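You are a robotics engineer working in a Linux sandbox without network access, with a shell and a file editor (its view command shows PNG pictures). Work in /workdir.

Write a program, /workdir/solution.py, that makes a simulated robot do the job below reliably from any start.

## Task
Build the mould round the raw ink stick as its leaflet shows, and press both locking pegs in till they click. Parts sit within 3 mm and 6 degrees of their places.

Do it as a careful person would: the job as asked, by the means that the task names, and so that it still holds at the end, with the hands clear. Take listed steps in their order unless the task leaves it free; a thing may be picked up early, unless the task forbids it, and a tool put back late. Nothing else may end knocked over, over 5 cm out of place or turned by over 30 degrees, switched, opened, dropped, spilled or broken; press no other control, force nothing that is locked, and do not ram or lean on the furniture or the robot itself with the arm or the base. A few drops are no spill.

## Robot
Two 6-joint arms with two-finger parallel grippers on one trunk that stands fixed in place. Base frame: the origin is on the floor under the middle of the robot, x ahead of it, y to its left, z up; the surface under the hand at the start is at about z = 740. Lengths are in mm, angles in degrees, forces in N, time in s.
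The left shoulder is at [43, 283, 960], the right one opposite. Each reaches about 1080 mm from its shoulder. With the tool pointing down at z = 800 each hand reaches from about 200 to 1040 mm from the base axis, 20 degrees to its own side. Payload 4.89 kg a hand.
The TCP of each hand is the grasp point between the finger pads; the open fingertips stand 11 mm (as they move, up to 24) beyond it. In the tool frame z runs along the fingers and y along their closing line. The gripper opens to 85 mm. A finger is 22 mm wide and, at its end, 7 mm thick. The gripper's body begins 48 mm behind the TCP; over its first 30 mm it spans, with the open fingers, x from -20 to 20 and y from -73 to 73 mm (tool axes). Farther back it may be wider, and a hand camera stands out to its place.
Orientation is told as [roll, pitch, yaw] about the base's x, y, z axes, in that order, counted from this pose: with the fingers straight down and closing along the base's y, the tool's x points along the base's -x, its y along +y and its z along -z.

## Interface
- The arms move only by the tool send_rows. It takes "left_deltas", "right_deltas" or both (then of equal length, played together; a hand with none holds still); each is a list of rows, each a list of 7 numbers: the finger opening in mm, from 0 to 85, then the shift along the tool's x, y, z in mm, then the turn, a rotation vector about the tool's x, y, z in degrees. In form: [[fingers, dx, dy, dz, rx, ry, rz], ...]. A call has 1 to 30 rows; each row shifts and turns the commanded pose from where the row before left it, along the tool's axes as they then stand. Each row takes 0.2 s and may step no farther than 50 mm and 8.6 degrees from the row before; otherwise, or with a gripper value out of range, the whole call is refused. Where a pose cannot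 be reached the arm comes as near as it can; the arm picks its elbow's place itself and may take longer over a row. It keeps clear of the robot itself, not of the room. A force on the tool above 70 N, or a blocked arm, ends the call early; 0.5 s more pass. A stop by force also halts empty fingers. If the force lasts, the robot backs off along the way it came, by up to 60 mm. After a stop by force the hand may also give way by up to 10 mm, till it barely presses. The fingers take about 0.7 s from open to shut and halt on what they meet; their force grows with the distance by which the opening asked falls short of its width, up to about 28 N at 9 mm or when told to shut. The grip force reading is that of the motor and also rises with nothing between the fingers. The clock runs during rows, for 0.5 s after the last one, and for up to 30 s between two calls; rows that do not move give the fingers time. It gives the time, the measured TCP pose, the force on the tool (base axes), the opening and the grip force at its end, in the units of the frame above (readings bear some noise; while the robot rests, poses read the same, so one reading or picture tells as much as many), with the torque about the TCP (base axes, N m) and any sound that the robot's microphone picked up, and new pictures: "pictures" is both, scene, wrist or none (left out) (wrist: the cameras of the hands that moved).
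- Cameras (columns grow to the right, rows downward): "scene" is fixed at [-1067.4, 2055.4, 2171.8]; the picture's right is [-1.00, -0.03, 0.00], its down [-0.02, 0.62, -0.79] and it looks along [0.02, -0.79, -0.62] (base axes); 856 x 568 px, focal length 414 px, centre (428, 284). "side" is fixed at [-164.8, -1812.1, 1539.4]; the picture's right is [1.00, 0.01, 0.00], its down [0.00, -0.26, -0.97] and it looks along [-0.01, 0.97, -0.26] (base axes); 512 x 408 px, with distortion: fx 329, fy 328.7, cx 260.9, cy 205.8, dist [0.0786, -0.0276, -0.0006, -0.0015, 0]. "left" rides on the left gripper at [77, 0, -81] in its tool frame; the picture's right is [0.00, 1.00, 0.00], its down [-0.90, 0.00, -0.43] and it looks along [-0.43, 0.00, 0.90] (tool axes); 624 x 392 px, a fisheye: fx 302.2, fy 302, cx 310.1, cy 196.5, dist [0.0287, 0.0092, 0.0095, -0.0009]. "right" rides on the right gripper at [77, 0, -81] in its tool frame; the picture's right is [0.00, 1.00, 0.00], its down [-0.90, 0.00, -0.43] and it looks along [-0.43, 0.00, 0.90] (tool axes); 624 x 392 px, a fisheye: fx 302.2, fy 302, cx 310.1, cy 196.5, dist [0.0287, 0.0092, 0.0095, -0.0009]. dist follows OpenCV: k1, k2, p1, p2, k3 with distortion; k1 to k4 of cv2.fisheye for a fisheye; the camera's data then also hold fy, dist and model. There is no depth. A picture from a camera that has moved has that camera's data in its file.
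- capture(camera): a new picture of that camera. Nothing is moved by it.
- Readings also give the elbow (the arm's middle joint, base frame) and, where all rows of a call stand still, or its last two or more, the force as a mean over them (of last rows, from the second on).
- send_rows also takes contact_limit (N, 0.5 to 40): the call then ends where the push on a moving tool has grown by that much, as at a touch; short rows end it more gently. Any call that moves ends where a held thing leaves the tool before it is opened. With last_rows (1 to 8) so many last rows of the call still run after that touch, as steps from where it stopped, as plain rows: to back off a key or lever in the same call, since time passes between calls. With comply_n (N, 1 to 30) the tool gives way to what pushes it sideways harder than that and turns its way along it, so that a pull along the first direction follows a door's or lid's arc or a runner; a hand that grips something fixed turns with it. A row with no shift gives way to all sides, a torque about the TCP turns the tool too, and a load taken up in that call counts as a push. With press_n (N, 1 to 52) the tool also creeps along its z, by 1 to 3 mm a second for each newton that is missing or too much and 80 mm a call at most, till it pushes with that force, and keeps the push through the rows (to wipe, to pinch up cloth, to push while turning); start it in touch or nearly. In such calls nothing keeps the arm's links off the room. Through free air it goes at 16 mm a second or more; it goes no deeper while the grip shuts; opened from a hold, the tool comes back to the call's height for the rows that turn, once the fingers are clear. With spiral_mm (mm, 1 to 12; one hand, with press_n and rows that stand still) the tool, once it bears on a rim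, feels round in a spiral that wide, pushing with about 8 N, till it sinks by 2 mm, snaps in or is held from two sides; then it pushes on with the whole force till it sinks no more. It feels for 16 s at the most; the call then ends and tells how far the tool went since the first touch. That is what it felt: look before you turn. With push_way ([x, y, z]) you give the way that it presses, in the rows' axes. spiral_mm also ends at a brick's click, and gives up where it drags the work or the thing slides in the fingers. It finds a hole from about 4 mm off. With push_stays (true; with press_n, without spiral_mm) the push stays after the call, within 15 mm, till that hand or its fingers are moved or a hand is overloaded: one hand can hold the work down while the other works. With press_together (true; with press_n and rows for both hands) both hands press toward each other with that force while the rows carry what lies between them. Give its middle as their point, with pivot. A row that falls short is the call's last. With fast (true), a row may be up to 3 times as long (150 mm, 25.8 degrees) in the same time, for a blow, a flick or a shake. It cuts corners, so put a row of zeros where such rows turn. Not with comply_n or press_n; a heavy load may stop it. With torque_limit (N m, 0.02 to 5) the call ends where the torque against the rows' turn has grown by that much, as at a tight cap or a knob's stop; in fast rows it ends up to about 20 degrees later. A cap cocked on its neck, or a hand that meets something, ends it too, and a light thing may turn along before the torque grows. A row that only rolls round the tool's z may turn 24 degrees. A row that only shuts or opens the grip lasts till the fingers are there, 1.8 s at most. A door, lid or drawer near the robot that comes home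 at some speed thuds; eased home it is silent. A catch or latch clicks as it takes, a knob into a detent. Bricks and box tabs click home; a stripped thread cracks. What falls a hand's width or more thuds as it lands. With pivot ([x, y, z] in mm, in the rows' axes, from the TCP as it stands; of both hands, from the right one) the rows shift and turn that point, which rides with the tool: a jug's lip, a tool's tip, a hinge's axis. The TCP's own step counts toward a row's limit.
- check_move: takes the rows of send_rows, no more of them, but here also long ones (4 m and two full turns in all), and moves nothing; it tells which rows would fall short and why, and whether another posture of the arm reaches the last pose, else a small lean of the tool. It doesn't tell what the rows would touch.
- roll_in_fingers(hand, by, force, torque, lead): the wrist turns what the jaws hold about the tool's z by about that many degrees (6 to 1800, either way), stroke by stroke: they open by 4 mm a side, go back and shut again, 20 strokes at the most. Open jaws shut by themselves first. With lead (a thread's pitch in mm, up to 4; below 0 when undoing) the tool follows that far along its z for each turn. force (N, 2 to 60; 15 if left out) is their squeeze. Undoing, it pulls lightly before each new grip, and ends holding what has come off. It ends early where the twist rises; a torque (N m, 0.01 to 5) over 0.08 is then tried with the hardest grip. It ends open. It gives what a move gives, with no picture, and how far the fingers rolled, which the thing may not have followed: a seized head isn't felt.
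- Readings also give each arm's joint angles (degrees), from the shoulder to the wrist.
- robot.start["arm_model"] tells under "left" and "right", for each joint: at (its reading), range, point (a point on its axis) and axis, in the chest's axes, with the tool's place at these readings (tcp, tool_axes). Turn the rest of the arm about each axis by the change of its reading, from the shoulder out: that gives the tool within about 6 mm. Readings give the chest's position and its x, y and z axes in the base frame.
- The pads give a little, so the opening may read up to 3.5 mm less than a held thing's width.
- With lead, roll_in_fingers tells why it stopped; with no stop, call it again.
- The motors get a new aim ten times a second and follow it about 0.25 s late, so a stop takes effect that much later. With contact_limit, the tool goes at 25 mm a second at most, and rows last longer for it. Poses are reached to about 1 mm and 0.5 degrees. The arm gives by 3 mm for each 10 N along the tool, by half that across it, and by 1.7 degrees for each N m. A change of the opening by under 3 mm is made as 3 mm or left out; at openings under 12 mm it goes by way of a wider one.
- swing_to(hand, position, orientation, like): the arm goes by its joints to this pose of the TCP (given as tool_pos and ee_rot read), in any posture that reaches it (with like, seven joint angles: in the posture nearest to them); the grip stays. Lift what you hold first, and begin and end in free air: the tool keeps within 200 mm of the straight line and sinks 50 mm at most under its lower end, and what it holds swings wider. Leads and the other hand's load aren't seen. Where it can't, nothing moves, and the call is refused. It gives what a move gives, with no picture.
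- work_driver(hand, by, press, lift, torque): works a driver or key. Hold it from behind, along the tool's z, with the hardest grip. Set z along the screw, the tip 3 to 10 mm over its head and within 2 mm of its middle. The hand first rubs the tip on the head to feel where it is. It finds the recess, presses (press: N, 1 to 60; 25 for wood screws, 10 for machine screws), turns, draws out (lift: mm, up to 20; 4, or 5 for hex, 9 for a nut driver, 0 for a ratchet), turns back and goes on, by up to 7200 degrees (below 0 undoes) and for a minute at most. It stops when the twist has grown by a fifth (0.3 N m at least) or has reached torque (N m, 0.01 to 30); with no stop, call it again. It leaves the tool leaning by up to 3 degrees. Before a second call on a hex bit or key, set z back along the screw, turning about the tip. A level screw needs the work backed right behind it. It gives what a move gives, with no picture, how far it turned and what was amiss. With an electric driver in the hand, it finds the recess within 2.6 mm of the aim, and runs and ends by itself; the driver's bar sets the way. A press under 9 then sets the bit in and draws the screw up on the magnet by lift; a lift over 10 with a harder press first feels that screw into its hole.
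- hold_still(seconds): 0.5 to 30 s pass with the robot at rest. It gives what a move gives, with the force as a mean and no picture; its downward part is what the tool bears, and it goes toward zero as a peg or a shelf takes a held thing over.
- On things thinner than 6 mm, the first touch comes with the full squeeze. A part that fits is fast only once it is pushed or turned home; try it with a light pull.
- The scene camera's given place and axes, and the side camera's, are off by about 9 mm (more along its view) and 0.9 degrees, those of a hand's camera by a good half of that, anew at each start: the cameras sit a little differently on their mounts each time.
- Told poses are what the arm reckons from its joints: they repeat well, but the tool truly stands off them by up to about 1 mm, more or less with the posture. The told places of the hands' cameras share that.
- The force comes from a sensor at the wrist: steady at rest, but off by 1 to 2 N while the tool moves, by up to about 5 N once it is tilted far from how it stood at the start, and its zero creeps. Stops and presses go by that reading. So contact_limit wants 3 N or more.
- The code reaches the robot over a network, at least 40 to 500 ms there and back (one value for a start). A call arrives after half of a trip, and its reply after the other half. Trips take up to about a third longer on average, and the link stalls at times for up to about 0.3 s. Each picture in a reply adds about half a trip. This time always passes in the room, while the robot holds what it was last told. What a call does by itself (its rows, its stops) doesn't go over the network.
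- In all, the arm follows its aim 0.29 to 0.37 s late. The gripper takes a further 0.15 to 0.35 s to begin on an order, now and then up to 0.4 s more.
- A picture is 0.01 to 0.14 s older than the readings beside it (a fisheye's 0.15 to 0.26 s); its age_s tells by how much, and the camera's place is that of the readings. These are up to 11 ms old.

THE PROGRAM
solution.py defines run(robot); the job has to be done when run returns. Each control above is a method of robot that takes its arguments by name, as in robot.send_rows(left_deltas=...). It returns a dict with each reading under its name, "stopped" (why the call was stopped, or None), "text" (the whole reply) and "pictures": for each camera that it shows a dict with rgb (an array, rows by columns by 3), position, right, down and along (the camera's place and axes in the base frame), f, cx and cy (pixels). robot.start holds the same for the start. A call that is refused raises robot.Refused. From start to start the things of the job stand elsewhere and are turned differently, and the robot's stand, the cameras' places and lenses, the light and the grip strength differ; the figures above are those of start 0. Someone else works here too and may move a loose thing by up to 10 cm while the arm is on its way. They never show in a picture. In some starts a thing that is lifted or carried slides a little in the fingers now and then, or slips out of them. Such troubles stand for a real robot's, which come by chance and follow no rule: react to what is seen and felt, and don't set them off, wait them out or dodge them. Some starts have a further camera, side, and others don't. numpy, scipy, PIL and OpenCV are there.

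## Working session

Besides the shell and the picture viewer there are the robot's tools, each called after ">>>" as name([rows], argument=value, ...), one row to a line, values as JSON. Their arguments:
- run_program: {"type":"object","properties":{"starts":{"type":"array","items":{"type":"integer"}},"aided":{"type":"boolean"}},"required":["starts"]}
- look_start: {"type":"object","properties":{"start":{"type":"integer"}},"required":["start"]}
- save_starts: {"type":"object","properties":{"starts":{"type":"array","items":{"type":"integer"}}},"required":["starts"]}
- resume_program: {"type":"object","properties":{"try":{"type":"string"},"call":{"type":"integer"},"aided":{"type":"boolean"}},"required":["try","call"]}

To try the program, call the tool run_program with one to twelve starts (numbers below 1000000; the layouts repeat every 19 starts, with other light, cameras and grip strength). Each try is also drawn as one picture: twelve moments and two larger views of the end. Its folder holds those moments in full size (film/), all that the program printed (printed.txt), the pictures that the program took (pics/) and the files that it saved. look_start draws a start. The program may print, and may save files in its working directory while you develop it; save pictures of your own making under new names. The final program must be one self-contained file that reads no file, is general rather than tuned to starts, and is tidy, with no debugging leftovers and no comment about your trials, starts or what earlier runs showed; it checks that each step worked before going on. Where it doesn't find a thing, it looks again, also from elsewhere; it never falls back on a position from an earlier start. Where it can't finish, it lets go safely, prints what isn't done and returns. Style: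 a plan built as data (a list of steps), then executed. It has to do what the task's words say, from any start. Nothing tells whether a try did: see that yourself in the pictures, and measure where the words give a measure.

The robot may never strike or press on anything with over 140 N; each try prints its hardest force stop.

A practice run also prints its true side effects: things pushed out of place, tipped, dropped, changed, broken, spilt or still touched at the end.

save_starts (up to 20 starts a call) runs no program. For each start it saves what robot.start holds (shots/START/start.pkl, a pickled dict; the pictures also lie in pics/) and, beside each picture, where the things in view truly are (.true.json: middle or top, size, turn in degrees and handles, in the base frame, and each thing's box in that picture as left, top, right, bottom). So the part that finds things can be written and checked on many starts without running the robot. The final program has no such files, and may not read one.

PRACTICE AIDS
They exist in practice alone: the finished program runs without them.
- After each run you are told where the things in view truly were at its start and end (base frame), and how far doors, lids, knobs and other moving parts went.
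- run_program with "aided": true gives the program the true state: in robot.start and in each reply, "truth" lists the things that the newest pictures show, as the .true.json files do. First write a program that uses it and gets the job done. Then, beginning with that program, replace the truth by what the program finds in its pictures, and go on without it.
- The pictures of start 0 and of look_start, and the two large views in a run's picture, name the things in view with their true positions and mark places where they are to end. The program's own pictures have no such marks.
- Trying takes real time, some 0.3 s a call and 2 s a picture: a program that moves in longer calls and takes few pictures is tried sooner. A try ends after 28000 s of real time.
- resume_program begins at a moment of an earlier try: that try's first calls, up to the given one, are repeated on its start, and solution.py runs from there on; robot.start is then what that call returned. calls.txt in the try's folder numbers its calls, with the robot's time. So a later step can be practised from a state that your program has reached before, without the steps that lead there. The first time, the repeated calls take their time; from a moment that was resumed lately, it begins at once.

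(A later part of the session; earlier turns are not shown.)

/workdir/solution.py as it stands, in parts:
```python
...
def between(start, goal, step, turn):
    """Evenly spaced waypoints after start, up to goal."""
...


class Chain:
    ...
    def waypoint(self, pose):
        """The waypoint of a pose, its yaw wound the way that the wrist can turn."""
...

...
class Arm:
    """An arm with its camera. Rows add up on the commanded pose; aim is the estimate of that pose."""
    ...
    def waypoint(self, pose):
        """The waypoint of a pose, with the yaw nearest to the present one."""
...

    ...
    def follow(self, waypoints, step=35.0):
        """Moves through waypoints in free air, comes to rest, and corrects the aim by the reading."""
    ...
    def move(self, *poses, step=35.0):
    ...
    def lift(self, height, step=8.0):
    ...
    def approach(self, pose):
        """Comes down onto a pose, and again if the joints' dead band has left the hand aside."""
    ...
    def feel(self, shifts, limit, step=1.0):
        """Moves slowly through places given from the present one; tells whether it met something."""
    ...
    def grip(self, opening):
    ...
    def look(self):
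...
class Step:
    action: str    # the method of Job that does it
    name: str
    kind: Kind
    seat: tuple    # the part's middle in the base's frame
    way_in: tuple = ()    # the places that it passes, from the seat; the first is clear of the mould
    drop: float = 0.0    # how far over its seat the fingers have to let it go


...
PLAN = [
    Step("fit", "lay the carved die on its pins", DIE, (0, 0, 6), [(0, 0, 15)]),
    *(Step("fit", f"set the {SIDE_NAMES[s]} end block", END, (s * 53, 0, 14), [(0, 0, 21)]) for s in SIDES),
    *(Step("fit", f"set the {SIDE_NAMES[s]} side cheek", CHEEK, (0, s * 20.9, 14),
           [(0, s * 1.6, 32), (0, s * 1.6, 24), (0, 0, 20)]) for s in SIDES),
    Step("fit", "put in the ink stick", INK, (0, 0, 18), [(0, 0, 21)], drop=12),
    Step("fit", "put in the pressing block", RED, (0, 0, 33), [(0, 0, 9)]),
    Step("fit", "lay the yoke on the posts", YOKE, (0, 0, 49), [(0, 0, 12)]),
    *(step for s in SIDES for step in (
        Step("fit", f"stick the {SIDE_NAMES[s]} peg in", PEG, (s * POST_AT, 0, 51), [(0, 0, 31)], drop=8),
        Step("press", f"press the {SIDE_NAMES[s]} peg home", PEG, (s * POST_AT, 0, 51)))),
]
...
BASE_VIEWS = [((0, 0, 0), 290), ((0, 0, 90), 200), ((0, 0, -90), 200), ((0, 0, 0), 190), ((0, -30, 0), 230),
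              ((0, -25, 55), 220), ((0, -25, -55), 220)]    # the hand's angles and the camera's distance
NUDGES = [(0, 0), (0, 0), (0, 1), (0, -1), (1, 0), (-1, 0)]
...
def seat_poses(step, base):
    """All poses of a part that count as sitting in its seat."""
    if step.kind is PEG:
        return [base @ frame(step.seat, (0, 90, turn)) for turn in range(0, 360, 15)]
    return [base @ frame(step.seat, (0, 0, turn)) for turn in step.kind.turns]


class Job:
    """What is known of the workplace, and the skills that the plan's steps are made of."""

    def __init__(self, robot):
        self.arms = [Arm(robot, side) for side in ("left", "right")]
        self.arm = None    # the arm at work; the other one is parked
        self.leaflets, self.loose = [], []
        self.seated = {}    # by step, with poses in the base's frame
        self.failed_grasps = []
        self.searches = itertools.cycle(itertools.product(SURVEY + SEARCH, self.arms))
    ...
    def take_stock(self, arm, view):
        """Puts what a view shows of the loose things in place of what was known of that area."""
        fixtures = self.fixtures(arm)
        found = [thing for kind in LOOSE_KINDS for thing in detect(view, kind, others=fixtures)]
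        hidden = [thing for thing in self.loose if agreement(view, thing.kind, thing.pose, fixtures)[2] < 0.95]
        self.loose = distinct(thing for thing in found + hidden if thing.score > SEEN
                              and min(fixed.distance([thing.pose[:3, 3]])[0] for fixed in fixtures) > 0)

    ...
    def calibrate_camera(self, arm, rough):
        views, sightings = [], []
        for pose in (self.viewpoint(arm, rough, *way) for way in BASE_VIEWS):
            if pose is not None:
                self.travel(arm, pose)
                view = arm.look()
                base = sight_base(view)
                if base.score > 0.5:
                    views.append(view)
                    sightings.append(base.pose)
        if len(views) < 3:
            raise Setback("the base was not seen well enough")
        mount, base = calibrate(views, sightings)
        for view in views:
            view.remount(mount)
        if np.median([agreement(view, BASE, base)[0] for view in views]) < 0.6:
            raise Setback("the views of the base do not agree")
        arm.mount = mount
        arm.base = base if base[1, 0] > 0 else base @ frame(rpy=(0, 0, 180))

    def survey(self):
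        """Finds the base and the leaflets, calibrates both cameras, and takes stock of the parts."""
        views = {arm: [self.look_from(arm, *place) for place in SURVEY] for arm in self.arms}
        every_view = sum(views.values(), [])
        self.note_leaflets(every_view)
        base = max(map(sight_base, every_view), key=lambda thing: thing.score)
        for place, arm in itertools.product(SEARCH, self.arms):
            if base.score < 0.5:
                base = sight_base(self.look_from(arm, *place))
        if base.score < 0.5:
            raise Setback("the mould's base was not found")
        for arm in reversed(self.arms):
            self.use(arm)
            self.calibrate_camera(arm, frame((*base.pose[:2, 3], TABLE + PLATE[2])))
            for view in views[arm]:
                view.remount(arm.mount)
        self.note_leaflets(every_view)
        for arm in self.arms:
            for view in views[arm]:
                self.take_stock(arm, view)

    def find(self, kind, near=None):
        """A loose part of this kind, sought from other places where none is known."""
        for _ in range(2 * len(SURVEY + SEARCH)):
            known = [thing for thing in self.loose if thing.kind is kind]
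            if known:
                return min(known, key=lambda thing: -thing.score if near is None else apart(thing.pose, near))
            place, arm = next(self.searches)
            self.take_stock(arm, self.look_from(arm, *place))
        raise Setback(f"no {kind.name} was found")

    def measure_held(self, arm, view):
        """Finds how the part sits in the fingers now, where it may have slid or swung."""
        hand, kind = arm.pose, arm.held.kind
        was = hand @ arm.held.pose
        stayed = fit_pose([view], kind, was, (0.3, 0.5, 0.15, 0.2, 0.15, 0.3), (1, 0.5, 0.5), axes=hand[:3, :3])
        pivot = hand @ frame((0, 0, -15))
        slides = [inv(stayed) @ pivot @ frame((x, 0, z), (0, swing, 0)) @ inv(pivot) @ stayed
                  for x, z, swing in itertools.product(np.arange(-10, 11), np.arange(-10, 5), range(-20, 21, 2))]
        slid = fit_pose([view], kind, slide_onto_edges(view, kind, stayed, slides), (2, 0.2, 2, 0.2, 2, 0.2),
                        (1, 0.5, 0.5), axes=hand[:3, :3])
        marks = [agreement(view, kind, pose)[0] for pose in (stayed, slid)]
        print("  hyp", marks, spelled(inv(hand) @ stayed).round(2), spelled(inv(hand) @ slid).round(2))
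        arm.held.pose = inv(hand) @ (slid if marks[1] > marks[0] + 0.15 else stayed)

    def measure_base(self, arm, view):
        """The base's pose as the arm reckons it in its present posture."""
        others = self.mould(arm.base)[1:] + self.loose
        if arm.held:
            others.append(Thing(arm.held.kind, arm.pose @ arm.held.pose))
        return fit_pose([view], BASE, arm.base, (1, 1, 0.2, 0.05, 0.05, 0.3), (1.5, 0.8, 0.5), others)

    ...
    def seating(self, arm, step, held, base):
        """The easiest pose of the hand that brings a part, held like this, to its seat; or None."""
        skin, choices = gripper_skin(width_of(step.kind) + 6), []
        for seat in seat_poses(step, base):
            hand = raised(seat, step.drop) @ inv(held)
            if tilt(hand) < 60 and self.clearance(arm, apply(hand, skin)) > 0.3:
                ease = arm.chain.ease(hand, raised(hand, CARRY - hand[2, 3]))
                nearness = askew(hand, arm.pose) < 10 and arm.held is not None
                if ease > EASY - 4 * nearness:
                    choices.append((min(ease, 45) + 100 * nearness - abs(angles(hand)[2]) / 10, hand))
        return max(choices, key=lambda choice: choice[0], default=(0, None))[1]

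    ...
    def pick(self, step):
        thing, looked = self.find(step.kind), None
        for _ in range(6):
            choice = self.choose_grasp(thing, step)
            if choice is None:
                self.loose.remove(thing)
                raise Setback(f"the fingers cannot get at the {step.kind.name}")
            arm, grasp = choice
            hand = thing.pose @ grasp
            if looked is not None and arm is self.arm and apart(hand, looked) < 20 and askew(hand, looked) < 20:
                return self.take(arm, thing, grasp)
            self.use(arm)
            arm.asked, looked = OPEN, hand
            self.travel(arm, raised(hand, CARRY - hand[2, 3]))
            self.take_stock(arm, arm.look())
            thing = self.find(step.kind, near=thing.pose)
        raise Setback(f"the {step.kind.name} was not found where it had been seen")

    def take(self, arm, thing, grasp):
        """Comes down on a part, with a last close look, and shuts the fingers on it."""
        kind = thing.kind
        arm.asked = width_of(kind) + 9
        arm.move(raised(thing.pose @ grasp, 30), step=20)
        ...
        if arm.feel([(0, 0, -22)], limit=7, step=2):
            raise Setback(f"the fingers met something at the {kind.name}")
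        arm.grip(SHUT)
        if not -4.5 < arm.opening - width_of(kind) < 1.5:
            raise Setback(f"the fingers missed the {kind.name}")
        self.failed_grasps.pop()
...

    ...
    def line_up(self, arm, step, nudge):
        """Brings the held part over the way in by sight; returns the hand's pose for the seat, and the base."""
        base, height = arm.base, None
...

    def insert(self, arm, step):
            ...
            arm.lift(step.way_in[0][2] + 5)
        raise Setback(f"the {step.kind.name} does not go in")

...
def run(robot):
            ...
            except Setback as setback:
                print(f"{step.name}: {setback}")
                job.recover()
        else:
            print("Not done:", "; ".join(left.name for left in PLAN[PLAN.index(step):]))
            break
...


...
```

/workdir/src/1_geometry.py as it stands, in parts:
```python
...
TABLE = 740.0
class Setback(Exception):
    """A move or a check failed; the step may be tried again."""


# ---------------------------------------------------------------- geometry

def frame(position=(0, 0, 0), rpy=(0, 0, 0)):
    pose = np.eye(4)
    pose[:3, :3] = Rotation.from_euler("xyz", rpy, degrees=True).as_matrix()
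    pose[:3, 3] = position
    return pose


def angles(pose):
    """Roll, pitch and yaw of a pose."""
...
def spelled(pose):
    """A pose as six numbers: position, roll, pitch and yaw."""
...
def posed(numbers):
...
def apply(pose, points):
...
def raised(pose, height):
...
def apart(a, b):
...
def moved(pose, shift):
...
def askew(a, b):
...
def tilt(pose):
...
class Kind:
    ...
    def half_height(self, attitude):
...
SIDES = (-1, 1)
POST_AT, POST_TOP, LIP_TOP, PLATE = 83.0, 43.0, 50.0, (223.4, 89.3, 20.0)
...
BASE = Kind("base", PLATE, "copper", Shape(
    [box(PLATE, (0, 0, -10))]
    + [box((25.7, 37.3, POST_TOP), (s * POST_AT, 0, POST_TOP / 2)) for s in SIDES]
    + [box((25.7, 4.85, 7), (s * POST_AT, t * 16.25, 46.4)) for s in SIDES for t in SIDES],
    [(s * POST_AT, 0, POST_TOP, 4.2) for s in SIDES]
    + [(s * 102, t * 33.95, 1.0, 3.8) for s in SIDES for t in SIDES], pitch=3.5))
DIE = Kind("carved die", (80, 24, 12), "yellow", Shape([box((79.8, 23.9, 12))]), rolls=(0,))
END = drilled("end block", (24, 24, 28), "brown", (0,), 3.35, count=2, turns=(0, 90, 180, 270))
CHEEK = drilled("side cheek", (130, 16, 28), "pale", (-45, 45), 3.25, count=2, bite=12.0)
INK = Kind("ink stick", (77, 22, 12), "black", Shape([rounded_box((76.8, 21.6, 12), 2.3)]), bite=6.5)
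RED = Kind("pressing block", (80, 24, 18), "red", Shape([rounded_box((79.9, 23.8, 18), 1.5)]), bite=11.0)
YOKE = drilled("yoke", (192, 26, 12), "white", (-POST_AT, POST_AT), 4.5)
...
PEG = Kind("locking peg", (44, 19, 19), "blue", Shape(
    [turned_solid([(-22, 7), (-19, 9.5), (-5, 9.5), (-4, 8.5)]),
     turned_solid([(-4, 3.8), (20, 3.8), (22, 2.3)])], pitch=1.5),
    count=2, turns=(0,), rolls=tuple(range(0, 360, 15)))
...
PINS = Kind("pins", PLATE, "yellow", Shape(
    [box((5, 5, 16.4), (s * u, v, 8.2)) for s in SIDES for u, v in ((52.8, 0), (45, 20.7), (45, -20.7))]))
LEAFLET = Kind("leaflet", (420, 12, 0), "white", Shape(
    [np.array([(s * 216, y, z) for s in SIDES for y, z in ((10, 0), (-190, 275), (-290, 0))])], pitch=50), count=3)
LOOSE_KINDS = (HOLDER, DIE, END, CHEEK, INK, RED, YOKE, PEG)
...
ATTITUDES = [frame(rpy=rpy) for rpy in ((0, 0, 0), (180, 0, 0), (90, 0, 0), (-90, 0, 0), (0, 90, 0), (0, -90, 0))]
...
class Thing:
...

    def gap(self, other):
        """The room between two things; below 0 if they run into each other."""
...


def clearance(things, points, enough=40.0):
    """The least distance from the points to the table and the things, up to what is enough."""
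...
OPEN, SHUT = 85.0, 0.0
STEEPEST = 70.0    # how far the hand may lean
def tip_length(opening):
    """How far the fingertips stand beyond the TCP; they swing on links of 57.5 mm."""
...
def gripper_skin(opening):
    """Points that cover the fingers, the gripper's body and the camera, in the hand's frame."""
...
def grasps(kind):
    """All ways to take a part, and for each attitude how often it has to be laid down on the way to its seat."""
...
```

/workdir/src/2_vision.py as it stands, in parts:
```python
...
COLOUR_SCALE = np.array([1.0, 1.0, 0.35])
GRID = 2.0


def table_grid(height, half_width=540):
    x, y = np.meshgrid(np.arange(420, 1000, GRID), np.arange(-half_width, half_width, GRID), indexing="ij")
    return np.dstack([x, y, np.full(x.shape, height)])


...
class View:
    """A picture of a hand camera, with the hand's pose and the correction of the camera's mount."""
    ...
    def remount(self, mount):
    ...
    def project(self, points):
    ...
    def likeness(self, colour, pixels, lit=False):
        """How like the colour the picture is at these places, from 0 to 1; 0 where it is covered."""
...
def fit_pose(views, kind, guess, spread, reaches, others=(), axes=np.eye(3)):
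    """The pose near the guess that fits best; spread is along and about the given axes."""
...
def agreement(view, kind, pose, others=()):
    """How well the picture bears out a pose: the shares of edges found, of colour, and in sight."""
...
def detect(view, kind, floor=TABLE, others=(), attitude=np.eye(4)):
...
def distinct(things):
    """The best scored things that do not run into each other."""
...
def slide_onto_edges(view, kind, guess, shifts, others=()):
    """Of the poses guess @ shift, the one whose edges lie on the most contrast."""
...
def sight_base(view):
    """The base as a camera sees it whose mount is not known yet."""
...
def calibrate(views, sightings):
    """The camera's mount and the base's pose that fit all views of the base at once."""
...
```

```bash
cd /workdir && cat > src/4_task.py <<'E'


# ---------------------------------------------------------------- the plan

@dataclass(eq=False)
class Step:
    action: str    # the method of Job that does it
    name: str
    kind: Kind = None
    seat: tuple = ()    # the part's middle in the base's frame
    way_in: tuple = ()    # the places that it passes, from the seat; the first is clear of the mould
    drop: float = 0.0    # how far over its seat the fingers have to let it go


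SIDE_NAMES = {-1: "first", 1: "second"}
PLAN = [
    Step("survey", "find the base and the parts"),
    Step("fit", "lay the carved die on its pins", DIE, (0, 0, 6), [(0, 0, 15)]),
    *(Step("fit", f"set the {SIDE_NAMES[s]} end block", END, (s * 53, 0, 14), [(0, 0, 21)]) for s in SIDES),
    *(Step("fit", f"set the {SIDE_NAMES[s]} side cheek", CHEEK, (0, s * 20.9, 14),
           [(0, s * 1.6, 32), (0, s * 1.6, 24), (0, 0, 20)]) for s in SIDES),
    Step("fit", "put in the ink stick", INK, (0, 0, 18), [(0, 0, 21)], drop=12),
    Step("fit", "put in the pressing block", RED, (0, 0, 33), [(0, 0, 9)]),
    Step("fit", "lay the yoke on the posts", YOKE, (0, 0, 49), [(0, 0, 12)]),
    *(step for s in SIDES for step in (
        Step("fit", f"stick the {SIDE_NAMES[s]} peg in", PEG, (s * POST_AT, 0, 51), [(0, 0, 31)], drop=8),
        Step("press", f"press the {SIDE_NAMES[s]} peg home", PEG, (s * POST_AT, 0, 51)))),
    Step("inspect", "check the finished mould"),
]

PATIENCE = 24    # setbacks allowed in one step
SEEN = 0.6    # the score from which a thing counts as seen
EASY = 12.0    # degrees that a joint must have left
CARRY = 885.0    # the TCP's height on the way
PARKED = (380, 520, 1000)
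SURVEY = [(560, 200, 1060, 0), (700, 230, 1040, 0)]    # x, y to the arm's own side, z, yaw
SEARCH = [(620, 0, 1040, 0), (640, 380, 1040, 0), (760, 100, 1040, 80), (760, 300, 1040, -80)]
# Views of a place: the hand's angles and the camera's distance.
BASE_VIEWS = [((0, 0, 0), 290), ((0, 0, 90), 200), ((0, 0, -90), 200), ((0, 0, 0), 190), ((0, -30, 0), 230),
              ((0, -25, 55), 220), ((0, -25, -55), 220)]
ROUND_VIEWS = [((0, 20, 0), 260), ((0, -15, 110), 240), ((0, -20, 30), 240), ((0, -20, -30), 240),
               ((0, -15, -110), 240)]
NUDGES = [(0, 0), (0, 0), (0, 1), (0, -1), (1, 0), (-1, 0)]


def seat_poses(step, base):
    """All poses of a part that count as sitting in its seat."""
    seat = base @ frame(step.seat, (0, 90 * (step.kind is PEG), 0))
    return [seat @ turn for turn in step.kind.symmetries]


def sits(step, pose, base):
    """Whether a part is in its seat; a peg may still stand proud of it."""
    seat = min(seat_poses(step, base), key=lambda seat: askew(seat, pose))
    shift, proud = pose[:3, 3] - seat[:3, 3], step.drop * (step.kind is PEG)
    return norm(shift[:2]) < 2.8 and -2.5 < shift[2] < 2.5 + proud and askew(seat, pose) < 5 + proud


def carried(hand):
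    return raised(hand, max(30.0, CARRY - hand[2, 3]))


def way_out(hand):
    """The most upward direction in which the fingers slide along what lies between them."""
    way = np.array([0, 0, 1]) - hand[2, 1] * hand[:3, 1]
    return way / norm(way)


def on_grid(layer, points):
    """A map's values under these points."""
    index = ((points[:, :2] - GRID_CORNER) / GRID).round().astype(int).clip(0, np.subtract(layer.shape, 1))
    return layer[index[:, 0], index[:, 1]]


class Job:
    """What is known of the workplace, and the skills that the plan's steps are made of."""

    def __init__(self, robot):
        self.arms = [Arm(robot, side) for side in ("left", "right")]
        self.arm = None    # the arm at work; the other one is parked
        self.leaflets = []
        self.loose = []    # things that lie upright on the table
        self.fallen = []    # parts that lie in any other way
        self.missing = []    # things that are gone from where they last were
        self.seated = {}    # by step, with poses in the base's frame
        self.bare = np.zeros(table_grid(TABLE).shape[:2], bool)    # where the bare table has been seen
        self.failed_grasps = []
        self.done = set()

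    # ------------------------------------------------------------ moving among the things

    def mould(self, base):
        return [Thing(BASE, base)] + [Thing(part.kind, base @ part.pose) for part in self.seated.values()]

    def fixtures(self, arm):
        return self.leaflets + (self.mould(arm.base) if arm.base is not None else [])

    def things(self, arm, without=None):
        pins = [Thing(PINS, arm.base)] if arm.base is not None else []
        return [thing for thing in self.fixtures(arm) + pins + self.fallen + self.loose if thing is not without]

    def forget(self, thing):
        (self.fallen if thing in self.fallen else self.loose).remove(thing)

    def ease(self, arm, *poses):
        """Degrees that the arm's joints have left at these poses; below 0 where it cannot or must not go."""
        plays, wrists = zip(*map(arm.chain.reach, poses))
        return min(plays) if clearance(self.leaflets, np.vstack(wrists), 100) > 80 else -1

    def use(self, arm):
        if arm is not self.arm:
            self.park(next(other for other in self.arms if other is not arm))
            self.arm = arm

    def park(self, arm):
        self.travel(arm, frame(np.multiply(PARKED, (1, arm.sign, 1))))

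    def travel(self, arm, pose):
        """Goes up, across and down to a pose; higher or drawn back where something is in the way."""
        start, goal = arm.aim, arm.chain.waypoint(pose)
        if norm(goal[:2] - start[:2]) < 15 and norm(goal[3:] - start[3:]) < 15:
            return arm.follow([goal], step=15)
        skin, routes = gripper_skin(arm.span if arm.held else arm.asked)[::3], []
        if arm.held:
            skin = np.vstack([skin, apply(arm.held.pose, arm.held.kind.shape.points)])
        for height, back in itertools.product(CARRY + np.arange(0, 200, 35), (1000, 800, 720, 640, 560)):
            up, over = (np.r_[end[:2], max(end[2], height), end[3:]] for end in (start, goal))
            route = [up] + [np.r_[min(end[0], back), end[1:]] for end in (up, over)] + [over]
            points = np.vstack([apply(posed(point), skin) for a, b in zip(route, route[1:])
                                for point in between(a, b, 25, 10)])
            routes.append((min(clearance(self.things(arm), points), points[:, 2].min() - TABLE - 50), route))
            if routes[-1][0] > 6:
                break
        route = max(routes, key=lambda route: route[0])[1]
        if route[0][2] > start[2]:
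            arm.follow(route[:1], step=15)
        arm.follow(route[1:] + [goal], step=25 if arm.held else 40)

    # ------------------------------------------------------------ looking

    def look_from(self, arm, pose):
        self.use(arm)
        arm.asked = OPEN
        self.travel(arm, pose)
        return arm.look()

    def look_over(self, arm, x, y, z, yaw):
        return self.look_from(arm, frame((x, y * arm.sign, z), (0, 0, yaw)))

    def viewpoints(self, arm, target, ways):
        """Poses with the target in the middle of the picture, or as near to that as there is reach and room."""
        inward = (arm.chain.points[0] - target) * (1, 1, 0)
        poses = []
        for rpy, distance in ways:
            centred = frame(target, rpy) @ frame((77 - 0.43 * distance, 0, 0.9 * distance - 81))
            for shift, height in itertools.product(range(0, 100, 15), (0, 30)):
                pose = raised(moved(centred, shift * inward / norm(inward)), height)
                if (clearance(self.things(arm), apply(pose, gripper_skin(OPEN))) > 18
                        and self.ease(arm, pose) > EASY):
                    poses.append(pose)
                    break
        return poses

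    def look_round(self, target):
        """Views of a place from all sides, by the arm that gets most of them."""
        poses = {arm: self.viewpoints(arm, target, ROUND_VIEWS) for arm in self.arms}
        arm = max(self.arms, key=lambda arm: (len(poses[arm]), arm is self.arm))
        return [self.look_from(arm, pose) for pose in poses[arm]]

    def note_leaflets(self, views):
        found = [leaflet for view in views for leaflet in spot(view, LEAFLET) if leaflet.score > 0.5]
        self.leaflets = []
        for leaflet in sorted(found, key=lambda leaflet: -leaflet.score):
            if all(apart(leaflet.pose, other.pose) > 400 for other in self.leaflets):
                self.leaflets.append(leaflet)

    def take_stock(self, arm, view):
        """Puts what a view shows of the loose things in place of what was known of that area."""
        fixed, before = self.fixtures(arm) + self.fallen, self.loose
        found = [thing for kind in LOOSE_KINDS for thing in detect(view, kind, others=fixed) if thing.score > SEEN
                 and min(other.distance([thing.pose[:3, 3]])[0] for other in fixed) > 0]
        for thing in before:
            _, colour, in_sight = agreement(view, thing.kind, thing.pose, fixed)
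            if in_sight < 0.95 or colour > 0.5:
                found.append(thing if in_sight < 0.95 else Thing(thing.kind, thing.pose, SEEN))
        self.loose = distinct(found)
        self.missing += [thing for thing in before if not any(thing.is_at(other) for other in self.loose)]
        self.bare |= view.likeness("table", view.project(table_grid(TABLE))) > 0.5

    def calibrate_camera(self, arm, rough):
        views = [self.look_from(arm, pose) for pose in self.viewpoints(arm, rough, BASE_VIEWS)]
        sightings = {view: base.pose for view, base in zip(views, map(sight_base, views)) if base.score > 0.5}
        if len(sightings) < 3:
            raise Setback("the base was not seen well enough")
        mount, base = calibrate(list(sightings), list(sightings.values()))
        for view in sightings:
            view.remount(mount)
        if np.median([agreement(view, BASE, base)[0] for view in sightings]) < 0.6:
            raise Setback("the views of the base do not agree")
        arm.mount = mount
        arm.base = base if base[1, 0] > 0 else base @ frame(rpy=(0, 0, 180))

    def review(self, views):
        """Checks the seated parts that show; one that is found out of its seat has to be fitted again."""
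        base = self.arm.base
        for step in list(self.seated):
            part = self.seated.pop(step)
            pose, others = base @ part.pose, self.things(self.arm)
            if np.mean([agreement(view, part.kind, pose, others)[2] for view in views]) > 0.3:
                seen = measure_freely(views, part.kind, pose, others, (2, 1, 0.5))
                if seen.score < SEEN or not sits(step, seen.pose, base):
                    seen = max(seen, locate(views, part.kind, pose[:3, 3], others), key=lambda thing: thing.score)
                if seen.score > SEEN and not sits(step, seen.pose, base):
                    self.fallen.append(seen)
                    self.done -= {other for other in PLAN if other.seat == step.seat}
                    continue
            self.seated[step] = part

    def hunt(self, lost):
        """Seeks a missing part from all sides around where it last was, however it may have fallen."""
        kind, centre = lost.kind, np.r_[lost.pose[:2, 3], TABLE + 20]
        views = self.look_round(centre)
        arm, known = self.arm, self.loose
        if len(views) > 2:
            self.take_stock(arm, views[0])
            self.loose = [thing for thing in self.loose if thing.kind is not kind
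                          or norm(thing.pose[:2, 3] - centre[:2]) > 130 or any(map(thing.is_at, known))]
            found = locate(views, kind, centre, self.things(arm))
            if found.score > SEEN:
                self.note(found)
            if norm(centre - arm.base[:3, 3]) < 160:
                self.review(views)
        self.missing.remove(lost)

    def note(self, thing):
        """Lists a part as loose if it lies upright on the table, else as fallen."""
        pose = min((thing.pose @ turn for turn in thing.kind.symmetries), key=tilt)
        height = TABLE + thing.kind.size[2] / 2
        if tilt(pose) < 3 + 7 * (thing.kind is PEG) and abs(pose[2, 3] - height) < 2:
            self.loose.append(Thing(thing.kind, frame((*pose[:2, 3], height), (0, 0, angles(pose)[2])), thing.score))
        else:
            self.fallen.append(Thing(thing.kind, pose, thing.score))

    def find(self, kind, near=None):
        """A free part of this kind; where none is known, it is sought, at last all over the table."""
        places = list(itertools.product(self.arms, SURVEY + SEARCH))
        centres = [self.arm.base] + [frame((x, y, 0)) for x in (760, 560) for y in (-330, -110, 110, 330)]
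        while True:
            fallen, loose, missing = ([thing for thing in things if thing.kind is kind]
                                      for things in (self.fallen, self.loose, self.missing))
            if fallen or loose:
                return min(fallen or loose, key=lambda thing: -thing.score if near is None else apart(thing.pose, near))
            if missing:
                self.hunt(missing[-1])
            elif places:
                arm, place = places.pop(0)
                self.take_stock(arm, self.look_over(arm, *place))
            elif centres:
                self.missing.append(Thing(kind, centres.pop(0)))
            else:
                raise Impasse(f"no {kind.name} was found")

    def measure_held(self, arm, view):
        """Finds how the part sits in the fingers now, where it may have slid or swung."""
        hand, kind = arm.pose, arm.held.kind
        axes, pivot = hand[:3, :3], hand @ frame((0, 0, -15))
        stayed = fit_pose([view], kind, hand @ arm.held.pose, (0.3, 0.5, 0.15, 0.2, 0.15, 0.3), (1, 0.5, 0.5), axes=axes)
        choices = [(agreement(view, kind, stayed)[0], stayed)]
        for swings, doubt in (((0,), 0.12), (range(-20, 21, 2), 0.25)):
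            slides = [inv(stayed) @ pivot @ frame((x, 0, z), (0, swing, 0)) @ inv(pivot) @ stayed
                      for x, z, swing in itertools.product(range(-10, 11), range(-10, 5), swings)]
            slid = fit_pose([view], kind, slide_onto_edges(view, kind, stayed, slides),
                            (2, 0.2, 2, 0.2, 2 if len(swings) > 1 else 0.15, 0.2), (1, 0.5, 0.5), axes=axes)
            choices.append((agreement(view, kind, slid)[0] - doubt, slid))
        arm.held.pose = inv(hand) @ best(choices)

    def measure_base(self, arm, view):
        """The base's pose as the arm reckons it in its present posture."""
        others = self.mould(arm.base)[1:] + self.fallen + self.loose
        if arm.held:
            others.append(Thing(arm.held.kind, arm.pose @ arm.held.pose))
        return fit_pose([view], BASE, arm.base, (1, 1, 0.2, 0.05, 0.05, 0.3), (1.5, 0.8, 0.5), others)

    # ------------------------------------------------------------ picking up and putting down

    def seating(self, arm, step, held, base):
        """The easiest pose of the hand that brings a part, held like this, to its seat; or None."""
        skin, choices = gripper_skin(step.kind.size[1] + 6), []
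        for seat in seat_poses(step, base):
            hand = raised(seat, step.drop) @ inv(held)
            if tilt(hand) < (60 if step.kind is PEG else 22) and clearance(self.things(arm), apply(hand, skin)) > 0.3:
                ease = self.ease(arm, hand, carried(hand))
                nearness = askew(hand, arm.pose) < 10 and arm.held is not None
                if ease > EASY - 4 * nearness:
                    choices.append((min(ease, 45) + 100 * nearness - abs(angles(hand)[2]) / 10, hand))
        return best(choices)

    def grasp_room(self, thing, grasp):
        """The room that the gripper has at a grasp, and the opening with which it gets there."""
        hand = thing.pose @ grasp.pose
        if apply(hand, gripper_skin(grasp.width))[:, 2].min() > TABLE + 1.2:
            for margin in (9, 4.5):
                opening = min(OPEN, grasp.width + margin)
                points = apply(hand, gripper_skin(opening))
                points = np.vstack([points, points[::2] + 15 * way_out(hand)])
                room = clearance(self.things(self.arm, without=thing), points, 6)
                if room > 1 and thing.distance(points).min() > 1:
                    return room - (9 - margin), opening
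        return None, None

    def choose_grasp(self, thing, step, most=3):
        """The arm and grasp that bring a part to its seat with the fewest regrasps, up to most; or None."""
        rooms = {}
        for moves in range(most + 1):
            choices = []
            for grasp in sorted(grasps(thing.kind)[0], key=lambda grasp: grasp.cost):
                hand = thing.pose @ grasp.pose
                if grasp.moves > moves or tilt(hand) > STEEPEST or len(choices) > 60:
                    continue
                if grasp not in rooms:
                    rooms[grasp] = self.grasp_room(thing, grasp)[0]
                if rooms[grasp] is None:
                    continue
                body = apply(hand, gripper_skin(grasp.width))
                low = body[(body[:, 2] < TABLE + 50) & (norm(body - hand[:3, 3], axis=1) > 50)]
                cost = (grasp.cost - 3 * rooms[grasp] + tilt(hand) / 10 + np.sum(~on_grid(self.bare, low)) / 5
                        + 15 * sum(apart(hand, other) < 5 and askew(hand, other) < 20 for other in self.failed_grasps))
                for arm in self.arms:
                    ease = self.ease(arm, hand, carried(hand))
                    if ease > EASY:
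                        choices.append((cost - min(ease, 40) / 5 - 2 * (arm is self.arm), arm, grasp))
            for _, arm, grasp in sorted(choices, key=lambda choice: choice[0]):
                if moves or self.seating(arm, step, inv(grasp.pose), arm.base) is not None:
                    return arm, grasp
        return None

    def pick(self, step):
        """Takes up a part for this step, after a fresh look from above; returns the arm that holds it."""
        thing, looked = self.find(step.kind), None
        for _ in range(6):
            choice = self.choose_grasp(thing, step)
            if choice is None:
                raise Impasse(f"the fingers cannot get at the {step.kind.name}")
            arm, grasp = choice
            hand = thing.pose @ grasp.pose
            if thing in self.fallen or (looked is not None and arm is self.arm
                                        and apart(hand, looked) < 20 and askew(hand, looked) < 20):
                self.take(arm, thing, grasp)
                return arm
            self.take_stock(arm, self.look_from(arm, carried(hand)))
            thing, looked = self.find(step.kind, near=thing.pose), hand
        raise Setback(f"the {step.kind.name} was not found where it had been seen")

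    def take(self, arm, thing, grasp):
        """Comes down on a part, with a last close look, and shuts the fingers on it."""
        kind, hand = thing.kind, thing.pose @ grasp.pose
        way, least = way_out(hand), 0.35 if thing in self.fallen else 0.7
        self.use(arm)
        arm.asked = self.grasp_room(thing, grasp)[1]
        self.travel(arm, moved(hand, 30 * way))
        self.forget(thing)
        self.failed_grasps.append(hand)
        seen = measure(arm.look(), kind, thing.pose, self.things(arm), (3, 3, 0.3, 0.1, 0.1, 4))
        if seen.score < least or apart(seen.pose, thing.pose) > 4:
            raise Setback(f"the {kind.name} does not lie as it did")
        arm.move(moved(seen.pose @ grasp.pose, 22 * way))
        if arm.feel([-22 * way], limit=7, step=2):
            raise Setback(f"the fingers met something at the {kind.name}")
        arm.grip(SHUT)
        if not -4.5 < arm.opening - grasp.width < 1.5:
            raise Setback(f"the fingers missed the {kind.name}")
        self.failed_grasps.pop()
        offset = (inv(arm.pose) @ seen.pose)[:3, 3] - inv(grasp.pose)[:3, 3]
        arm.held, arm.span = Thing(kind, moved(inv(grasp.pose), offset * (1, 0, 1))), arm.opening

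    def let_go(self, arm):
        """Opens the fingers a little and draws them up, clear of what they held."""
        top = apply(arm.pose @ arm.held.pose, arm.held.kind.shape.corners)[:, 2].max() if arm.held else TABLE
        arm.held = None
        if arm.asked == SHUT:
            arm.grip(min(OPEN, max(arm.opening, 0) + 8))
        arm.lift(max(30.0, CARRY - 25 - arm.aim[2], top + 40 - arm.aim[2]))

    def free_table(self, arm):
        """A map of the distance to the nearest thing, known or not."""
        free = cv2.morphologyEx(self.bare.astype(np.uint8), cv2.MORPH_CLOSE, np.ones((4, 4), np.uint8))
        for thing in self.things(arm):
            cells = (apply(thing.pose, thing.kind.shape.corners)[:, :2] - GRID_CORNER) / GRID
            cv2.fillConvexPoly(free, cv2.convexHull(cells[:, ::-1].round().astype(np.int32)), 0)
        return cv2.distanceTransform(np.pad(free, 1), cv2.DIST_L2, 3)[1:-1, 1:-1] * GRID

    def placings(self, arm):
        """Poses in which the held part can be laid on the table, with the regrasps left; the best first."""
        kind, grasp = arm.held.kind, inv(arm.held.pose)
        free, skin, to_go = self.free_table(arm), gripper_skin(min(OPEN, arm.span + 8)), grasps(kind)[1]
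        spots = table_grid(TABLE)[::20, ::20].reshape(-1, 3)
        merits = np.minimum(on_grid(free, spots), 110) - 0.12 * norm(spots - arm.base[:3, 3], axis=1)
        for k in sorted(to_go, key=lambda k: (to_go[k], tilt(ATTITUDES[k] @ grasp))):
            resting = raised(ATTITUDES[k], kind.half_height(ATTITUDES[k]))
            if tilt(resting @ grasp) > STEEPEST + 5 or apply(resting @ grasp, gripper_skin(arm.span))[:, 2].min() < 0.3:
                continue
            for spot, yaw in itertools.product(spots[np.argsort(-merits)[:25]], range(0, 360, 30)):
                thing = Thing(kind, frame(spot, (0, 0, yaw)) @ resting)
                hand = thing.pose @ grasp
                body = apply(hand, skin)
                if (on_grid(free, apply(thing.pose, kind.shape.points)).min() > 22
                        and on_grid(free, body[body[:, 2] < TABLE + 50]).min(initial=9) > 8
                        and clearance(self.things(arm), body[body[:, 2] > TABLE + 20]) > 12
                        and self.ease(arm, hand, carried(hand)) > EASY):
                    yield thing, to_go[k]

    def set_down(self, arm, step):
        """Lays the held part on a free spot of the table from where it gets to its seat soonest."""
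        placings = list(itertools.islice(self.placings(arm), 30))
        if not placings:
            raise Impasse(f"there is no room to lay the {arm.held.kind.name} down")
        thing = next((thing for thing, moves in placings if self.choose_grasp(thing, step, moves)), placings[0][0])
        self.travel(arm, raised(thing.pose @ inv(arm.held.pose), 35))
        self.measure_held(arm, arm.look())
        arm.move(raised(thing.pose @ inv(arm.held.pose), 20))
        arm.feel([(0, 0, -22)], limit=5)
        self.let_go(arm)
        self.note(thing)

    def line_up(self, arm, step, nudge):
        """Brings the held part over the way in by sight; returns the hand's pose for the seat, and the base."""
        base, height = arm.base, None
        for _ in range(4):
            hand = self.seating(arm, step, arm.held.pose, base)
            if hand is None:
                return None, base
            entry = moved(hand, base[:3, :3] @ np.add(step.way_in[0], (*nudge, -step.drop)))
            if height is None:
                height = max(25.0, CARRY - 15 - entry[2, 3])
                self.travel(arm, raised(entry, height))
            elif apart(entry, arm.pose) < 0.9 and askew(entry, arm.pose) < 0.5:
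                break
            else:
                arm.approach(entry)
            view = arm.look()
            self.measure_held(arm, view)
            base = self.measure_base(arm, view)
        return hand, base

    def insert(self, arm, step):
        """Lowers the held part into its seat by touch; tells whether it is held right for that."""
        for nudge in NUDGES:
            hand, base = self.line_up(arm, step, nudge)
            if hand is None:
                return False
            way = np.array([*step.way_in[1:], (0, 0, step.drop - 1.5)]) - step.way_in[0]
            arm.feel(way @ base[:3, :3].T, limit=10)
            if arm.pose[2, 3] - hand[2, 3] < 2:
                return True
            arm.lift(step.way_in[0][2] + 5)
        raise Setback(f"the {step.kind.name} does not go in")

    # ------------------------------------------------------------ the plan's actions

    def survey(self, _):
        """Finds the base and the leaflets, calibrates both cameras, and takes stock of the parts."""
        views = {arm: [self.look_over(arm, *place) for place in SURVEY] for arm in self.arms}
        every_view = sum(views.values(), [])
        self.note_leaflets(every_view)
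        base = max(map(sight_base, every_view), key=lambda thing: thing.score)
        for arm, place in itertools.product(self.arms, SEARCH):
            if base.score < 0.5:
                base = sight_base(self.look_over(arm, *place))
        if base.score < 0.5:
            raise Impasse("the mould's base was not found")
        for arm in reversed(self.arms):
            self.calibrate_camera(arm, np.r_[base.pose[:2, 3], TABLE + 35])
            for view in views[arm]:
                view.remount(arm.mount)
        self.note_leaflets(every_view)
        for arm in self.arms:
            for view in views[arm]:
                self.take_stock(arm, view)

    def fit(self, step):
        """Brings a part to its seat, by way of the table where it has to be taken anew."""
        thing = self.find(step.kind)
        if sits(step, thing.pose, self.arm.base):
            self.forget(thing)
        else:
            for _ in range(4):
                if self.insert(self.pick(step), step):
                    break
                self.set_down(self.arm, step)
            else:
                raise Setback(f"the {step.kind.name} was not taken the right way")
            self.let_go(self.arm)
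        arm, seat = self.arm, raised(seat_poses(step, np.eye(4))[0], step.drop * (step.kind is PEG))
        view = arm.look()
        base = self.measure_base(arm, view)
        seen = measure(view, step.kind, base @ seat, self.mould(base), (1, 1, 2, 1, 1, 2), (2, 1, 0.5, 0.5))
        self.seated[step] = Thing(step.kind, seat)
        if seen.score < SEEN or not sits(step, seen.pose, base):
            self.review(self.look_round(arm.base[:3, 3]))
        if step not in self.seated:
            raise Setback(f"the {step.kind.name} did not stay in its seat")

    def press(self, step):
        """Pushes a peg home with the shut fingertips."""
        top = np.add(step.seat, (0, 0, PEG.size[0] / 2 + tip_length(SHUT)))
        ways = [(arm, arm.base @ frame(top, (0, 0, yaw))) for arm in self.arms for yaw in (-90, 0, 180)]
        arm, hand = max(ways, key=lambda way: (min(self.ease(way[0], way[1], carried(way[1])), EASY), way[0] is self.arm))
        self.use(arm)
        arm.asked = SHUT
        self.travel(arm, raised(hand, 24))
        for _ in range(2):
            arm.feel([(0, 0, -26)], limit=4)
            arm.feel([(0, 0, -27)], limit=38, step=0.9)
            height, clicked = arm.pose[2, 3] - hand[2, 3], "snap" in arm.heard or "click" in arm.heard
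            arm.move(raised(hand, 24), step=8)
            if clicked:
                break
        if abs(height) > 3:
            raise Setback("the peg did not go home")
        for fitted, part in self.seated.items():
            if fitted.seat == step.seat:
                part.pose = seat_poses(fitted, np.eye(4))[0]

    def inspect(self, _):
        self.review(self.look_round(self.arm.base[:3, 3]))
        if len(self.seated) < sum(step.action == "fit" for step in PLAN):
            raise Setback("a part has left its seat")

    # ------------------------------------------------------------ after a setback

    def free_hand(self, step):
        """Lays down what is still held, and takes the hand out from among the things."""
        arm = self.arm
        if arm.held and not arm.has_lost_hold:
            self.set_down(arm, step)
        elif arm.aim[2] < 1000:
            self.let_go(arm)

    def recover(self, step):
        """Frees the hand, then looks at how things lie where the setback happened."""
        if step.kind is None:
            return
        arm = self.arm
        lost = Thing(step.kind, arm.pose @ arm.held.pose if arm.held else arm.pose)
        self.missing.append(lost)
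        self.free_hand(step)
        self.hunt(lost)


def run(robot):
    job = Job(robot)
    patience, setback_at = dict.fromkeys(PLAN, PATIENCE), None
    while to_do := [step for step in PLAN if step not in job.done]:
        step = setback_at or to_do[0]
        if patience[step] <= 0:
            print("Not done:", "; ".join(step.name for step in to_do))
            break
        try:
            if setback_at:
                job.recover(step)
                setback_at = None
            else:
                getattr(job, step.action)(step)
                job.done.add(step)
        except (Setback, robot.Refused) as setback:
            print(f"{step.name}: {setback}")
            patience[step] -= PATIENCE // 3 if isinstance(setback, Impasse) else 1
            setback_at = step
    job.park(job.arm)
E
python3 - <<'E'
p='/workdir/src/1_geometry.py'; s=open(p).read()
s=s.replace('''    """A move or a check failed; the step may be tried again."""
''','''    """A move or a check failed; the step may be tried again."""


class Impasse(Setback):
    """A setback that trying again is not likely to mend."""


def best(choices):
    """Of (merit, choice) pairs, the choice with the most merit; None if there is none."""
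    return max(choices, key=lambda pair: pair[0], default=(0, None))[1]
''')
s=s.replace('''    def gap(self, other):''','''    def is_at(self, other):
        return self.kind is other.kind and apart(self.pose, other.pose) < 8

    def gap(self, other):''')
open(p,'w').write(s)
p='/workdir/src/2_vision.py'; s=open(p).read()
s=s.replace("GRID = 2.0\n","GRID, GRID_CORNER = 2.0, (420, -540)\n")
s=s.replace("def table_grid(height, half_width=540):\n    x, y = np.meshgrid(np.arange(420, 1000, GRID)","def table_grid(height, half_width=-GRID_CORNER[1]):\n    x, y = np.meshgrid(np.arange(GRID_CORNER[0], 1000, GRID)")
open(p,'w').write(s)
p='/workdir/src/4_task.py'; s=open(p).read()
s=s.replace("route = max(routes, key=lambda route: route[0])[1]","route = best(routes)")
open(p,'w').write(s)
E
cat > dev/hooks.py <<'E'


# ---------------------------------------------------------------- development hooks
import pickle, time as _time, builtins as _b, sys as _sys, random as _random
_N = [0]
_STATE = {}
_SABOTAGE = @SAB@
_MAXDROPS = @MAXD@

def _log(*a):
    with open("log.txt", "a") as f:
        _b.print(*a, file=f)

def print(*a):
    _log("!!", *a)
    _STATE.setdefault("said", []).append(" ".join(map(str, a)))
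    _b.print(*a)

def _fmt(x):
    if isinstance(x, np.ndarray) and x.shape == (4, 4):
        return str(spelled(x).round(1).tolist())
    if isinstance(x, Thing):
        return f"{x.kind.name}:{x.score:.2f}@{_fmt(x.pose)}"
    if isinstance(x, (Step, Kind)):
        return x.name
    if isinstance(x, Grasp):
        return f"grasp(w{x.width} m{x.moves} c{x.cost:.0f} {_fmt(x.pose)})"
    if isinstance(x, Arm):
        return x.side
    if isinstance(x, (list, tuple)):
        return "[" + ", ".join(_fmt(v) for v in x) + "]"
    if isinstance(x, View):
        return f"view{x.number}"
    if isinstance(x, np.ndarray):
        return str(x.round(1).tolist())
    if isinstance(x, float):
        return f"{x:.2f}"
    return str(x)

def _wrap(cls, name, after=None, before=False):
    inner = getattr(cls, name)
    def outer(self, *a, **k):
        if before:
            _log(f"> {name} {_fmt(a)}")
        r = inner(self, *a, **k)
        if after:
            after(self, r, *a, **k)
        return r
    setattr(cls, name, outer)

def _truth(reply):
    t = reply.get("truth")
    return [] if not t else t["things"] if isinstance(t, dict) else t

def _look2(self):
    reply = self.robot.capture(camera=self.side)
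    picture = reply["pictures"][self.side]
    view = View(picture, self.pose, self.opening, self.mount)
    view.number = _N[0]; _N[0] += 1
    view.truth = _truth(reply)
    meta = dict(picture={k: v for k, v in picture.items() if k != "rgb"}, hand=self.pose, opening=self.opening, mount=self.mount, side=self.side, base=self.base,
                held=None if not self.held else (self.held.kind.name, self.held.pose), truth=view.truth)
    job = _STATE.get("job")
    meta["loose"] = [(t.kind.name, t.pose) for t in job.loose + job.fallen]
    meta["seated"] = [(t.kind.name, t.pose) for t in job.seated.values()]
    meta["leaflets"] = [t.pose for t in job.leaflets]
    meta["png"] = cv2.imencode(".png", picture["rgb"][:, :, ::-1])[1]
    pickle.dump(meta, open(f"v{view.number:03d}.pkl", "wb"))
    _log(f"  view{view.number} t={self.reply['time']} {self.side} {_fmt(self.pose)} open {self.opening}")
    if self.held and view.truth:
        near = min(view.truth, key=lambda t: norm(np.array(t["centre"]) - (self.pose @ self.held.pose)[:3, 3]))
        _log("  TRUE in hand", near["name"], apply(inv(self.pose), near["centre"]).round(1), near["yaw"], near["tilt"])
    return view
Arm.look = _look2

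def _sent(self, r, waypoints, **k):
    sound = [line for line in self.heard.split("\n") if line.startswith("heard")]
    if r or k or sound:
        _log(f"  send t={self.reply['time']} {k} -> {str(r)[:70]} {sound} at {_fmt(self.pose)} aimz {self.aim[2]:.1f} F {self.reply[self.side + '_wrist_force']} open {self.opening}")
_wrap(Arm, "send", _sent)
_wrap(Arm, "grip", lambda s, r, o: _log(f"  grip {o:.1f} -> {s.opening} force {s.reply[s.side + '_grasp_force']}"))
_wrap(Arm, "approach", lambda s, r, p: _log(f"  approach miss {_fmt(inv(p) @ s.pose)}"))
def _init(s, r, robot):
    _STATE.update(job=s, dice=_random.Random(int(robot.start["left_tool_pos"][0] * 10)), drops=0)
_wrap(Job, "__init__", _init)
_wrap(Job, "take_stock", lambda s, r, *a: _log("  stock", [f"{t.kind.name}:{t.score:.2f}@{spelled(t.pose)[[0, 1, 5]].round().tolist()}" for t in s.loose]))
_wrap(Job, "note_leaflets", lambda s, r, *a: _log("  leaflets", _fmt(s.leaflets)))
_wrap(Job, "calibrate_camera", lambda s, r, arm, *a: _log("  calibrated", arm.side, _fmt(arm.mount), _fmt(arm.base)))
_wrap(Job, "measure_held", lambda s, r, arm, *a: _log("  held", _fmt(arm.held)))
_wrap(Job, "take", lambda s, r, arm, t, g: _log("  taken", _fmt(arm.held)), before=True)
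_wrap(Job, "measure_base", lambda s, r, arm, *a: _log("  base", _fmt(inv(arm.base) @ r)))
for _name in ("fit", "press", "set_down", "recover", "line_up", "hunt", "note", "review", "inspect", "shove"):
    if hasattr(Job, _name):
        _wrap(Job, _name, before=True)
_best = best
def best(choices):
    if _sys._getframe(1).f_code.co_name == "measure_held":
        hand = _STATE["job"].arm.pose
        _log("  hyp", [f"{m:.2f} {_fmt(inv(hand) @ p)}" for m, p in choices])
    return _best(choices)
_measure = measure
def measure(view, kind, guess, *a, **k):
    r = _measure(view, kind, guess, *a, **k)
    if _sys._getframe(1).f_code.co_name not in ("<listcomp>", "detect", "sight_base"):
        _log(f"  measure {_sys._getframe(1).f_code.co_name} {_fmt(r)} from {_fmt(guess)}")
    return r
_freely = measure_freely
def measure_freely(views, kind, guess, *a, **k):
    r = _freely(views, kind, guess, *a, **k)
    if _sys._getframe(1).f_code.co_name == "review":
        _log(f"  reviewed {_fmt(r)} from {_fmt(guess)}")
    return r
_locate = locate
def locate(views, kind, centre, others):
    t0 = _time.time()
    r = _locate(views, kind, centre, others)
    pickle.dump(dict(views=[v.number for v in views], kind=kind.name, centre=centre, others=[(t.kind.name, t.pose) for t in others], found=(r.score, r.pose)),
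                open(f"loc{views[0].number:03d}_{kind.name[:3]}{len(others)}.pkl", "wb"))
    true = {(t["name"], tuple(t["centre"]), t["yaw"], t["tilt"]) for v in views for t in v.truth if kind.name.split()[-1] in t["name"] and kind.name.split()[0] in t["name"]}
    _log(f"  located {_fmt(r)} in {_fmt(views)} ({_time.time() - t0:.0f}s) TRUE {[t[1:] for t in true]}")
    return r

if _SABOTAGE:
    _travel = Job.travel
    def _travel2(self, arm, pose):
        dice = _STATE["dice"]
        if arm.held and _STATE["drops"] < _MAXDROPS and dice.random() < _SABOTAGE:
            _STATE["drops"] += 1
            share = dice.choice([0, 1, dice.random(), dice.random(), dice.uniform(0.7, 1)])
            point = arm.aim + share * (arm.chain.waypoint(pose) - arm.aim)
            point[2] = max(point[2], CARRY)
            _travel(self, arm, posed(point))
            tip = posed(arm.aim) @ frame(rpy=(dice.gauss(0, 8), dice.gauss(0, 5), 0))
            arm.move(tip)
            held, arm.held = arm.held, None
            arm.grip(min(OPEN, arm.span + 6)); arm.grip(SHUT)
            arm.held = held
            _log("  SABOTAGE at", _fmt(arm.pose), round(share, 2))
            raise Setback(f"test drop of the {held.kind.name}")
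        return _travel(self, arm, pose)
    Job.travel = _travel2
E
cat > build.sh <<'E'
#!/bin/bash
# build.sh [final | drop_rate [max_drops]]
cd /workdir
cat src/[0-9]_*.py > solution.py
if [ "$1" != final ]; then sed -e "s/@SAB@/${1:-0}/" -e "s/@MAXD@/${2:-8}/" dev/hooks.py >> solution.py; fi
python3 -c "import solution" && rm -rf __pycache__ && wc -l solution.py
E
./build.sh 0.5 8; python3 -m pyflakes solution.py 2>&1 | head; python3 --version
```

```text
1635 solution.py
python3.13: No module named pyflakes
Python 3.13.15
```

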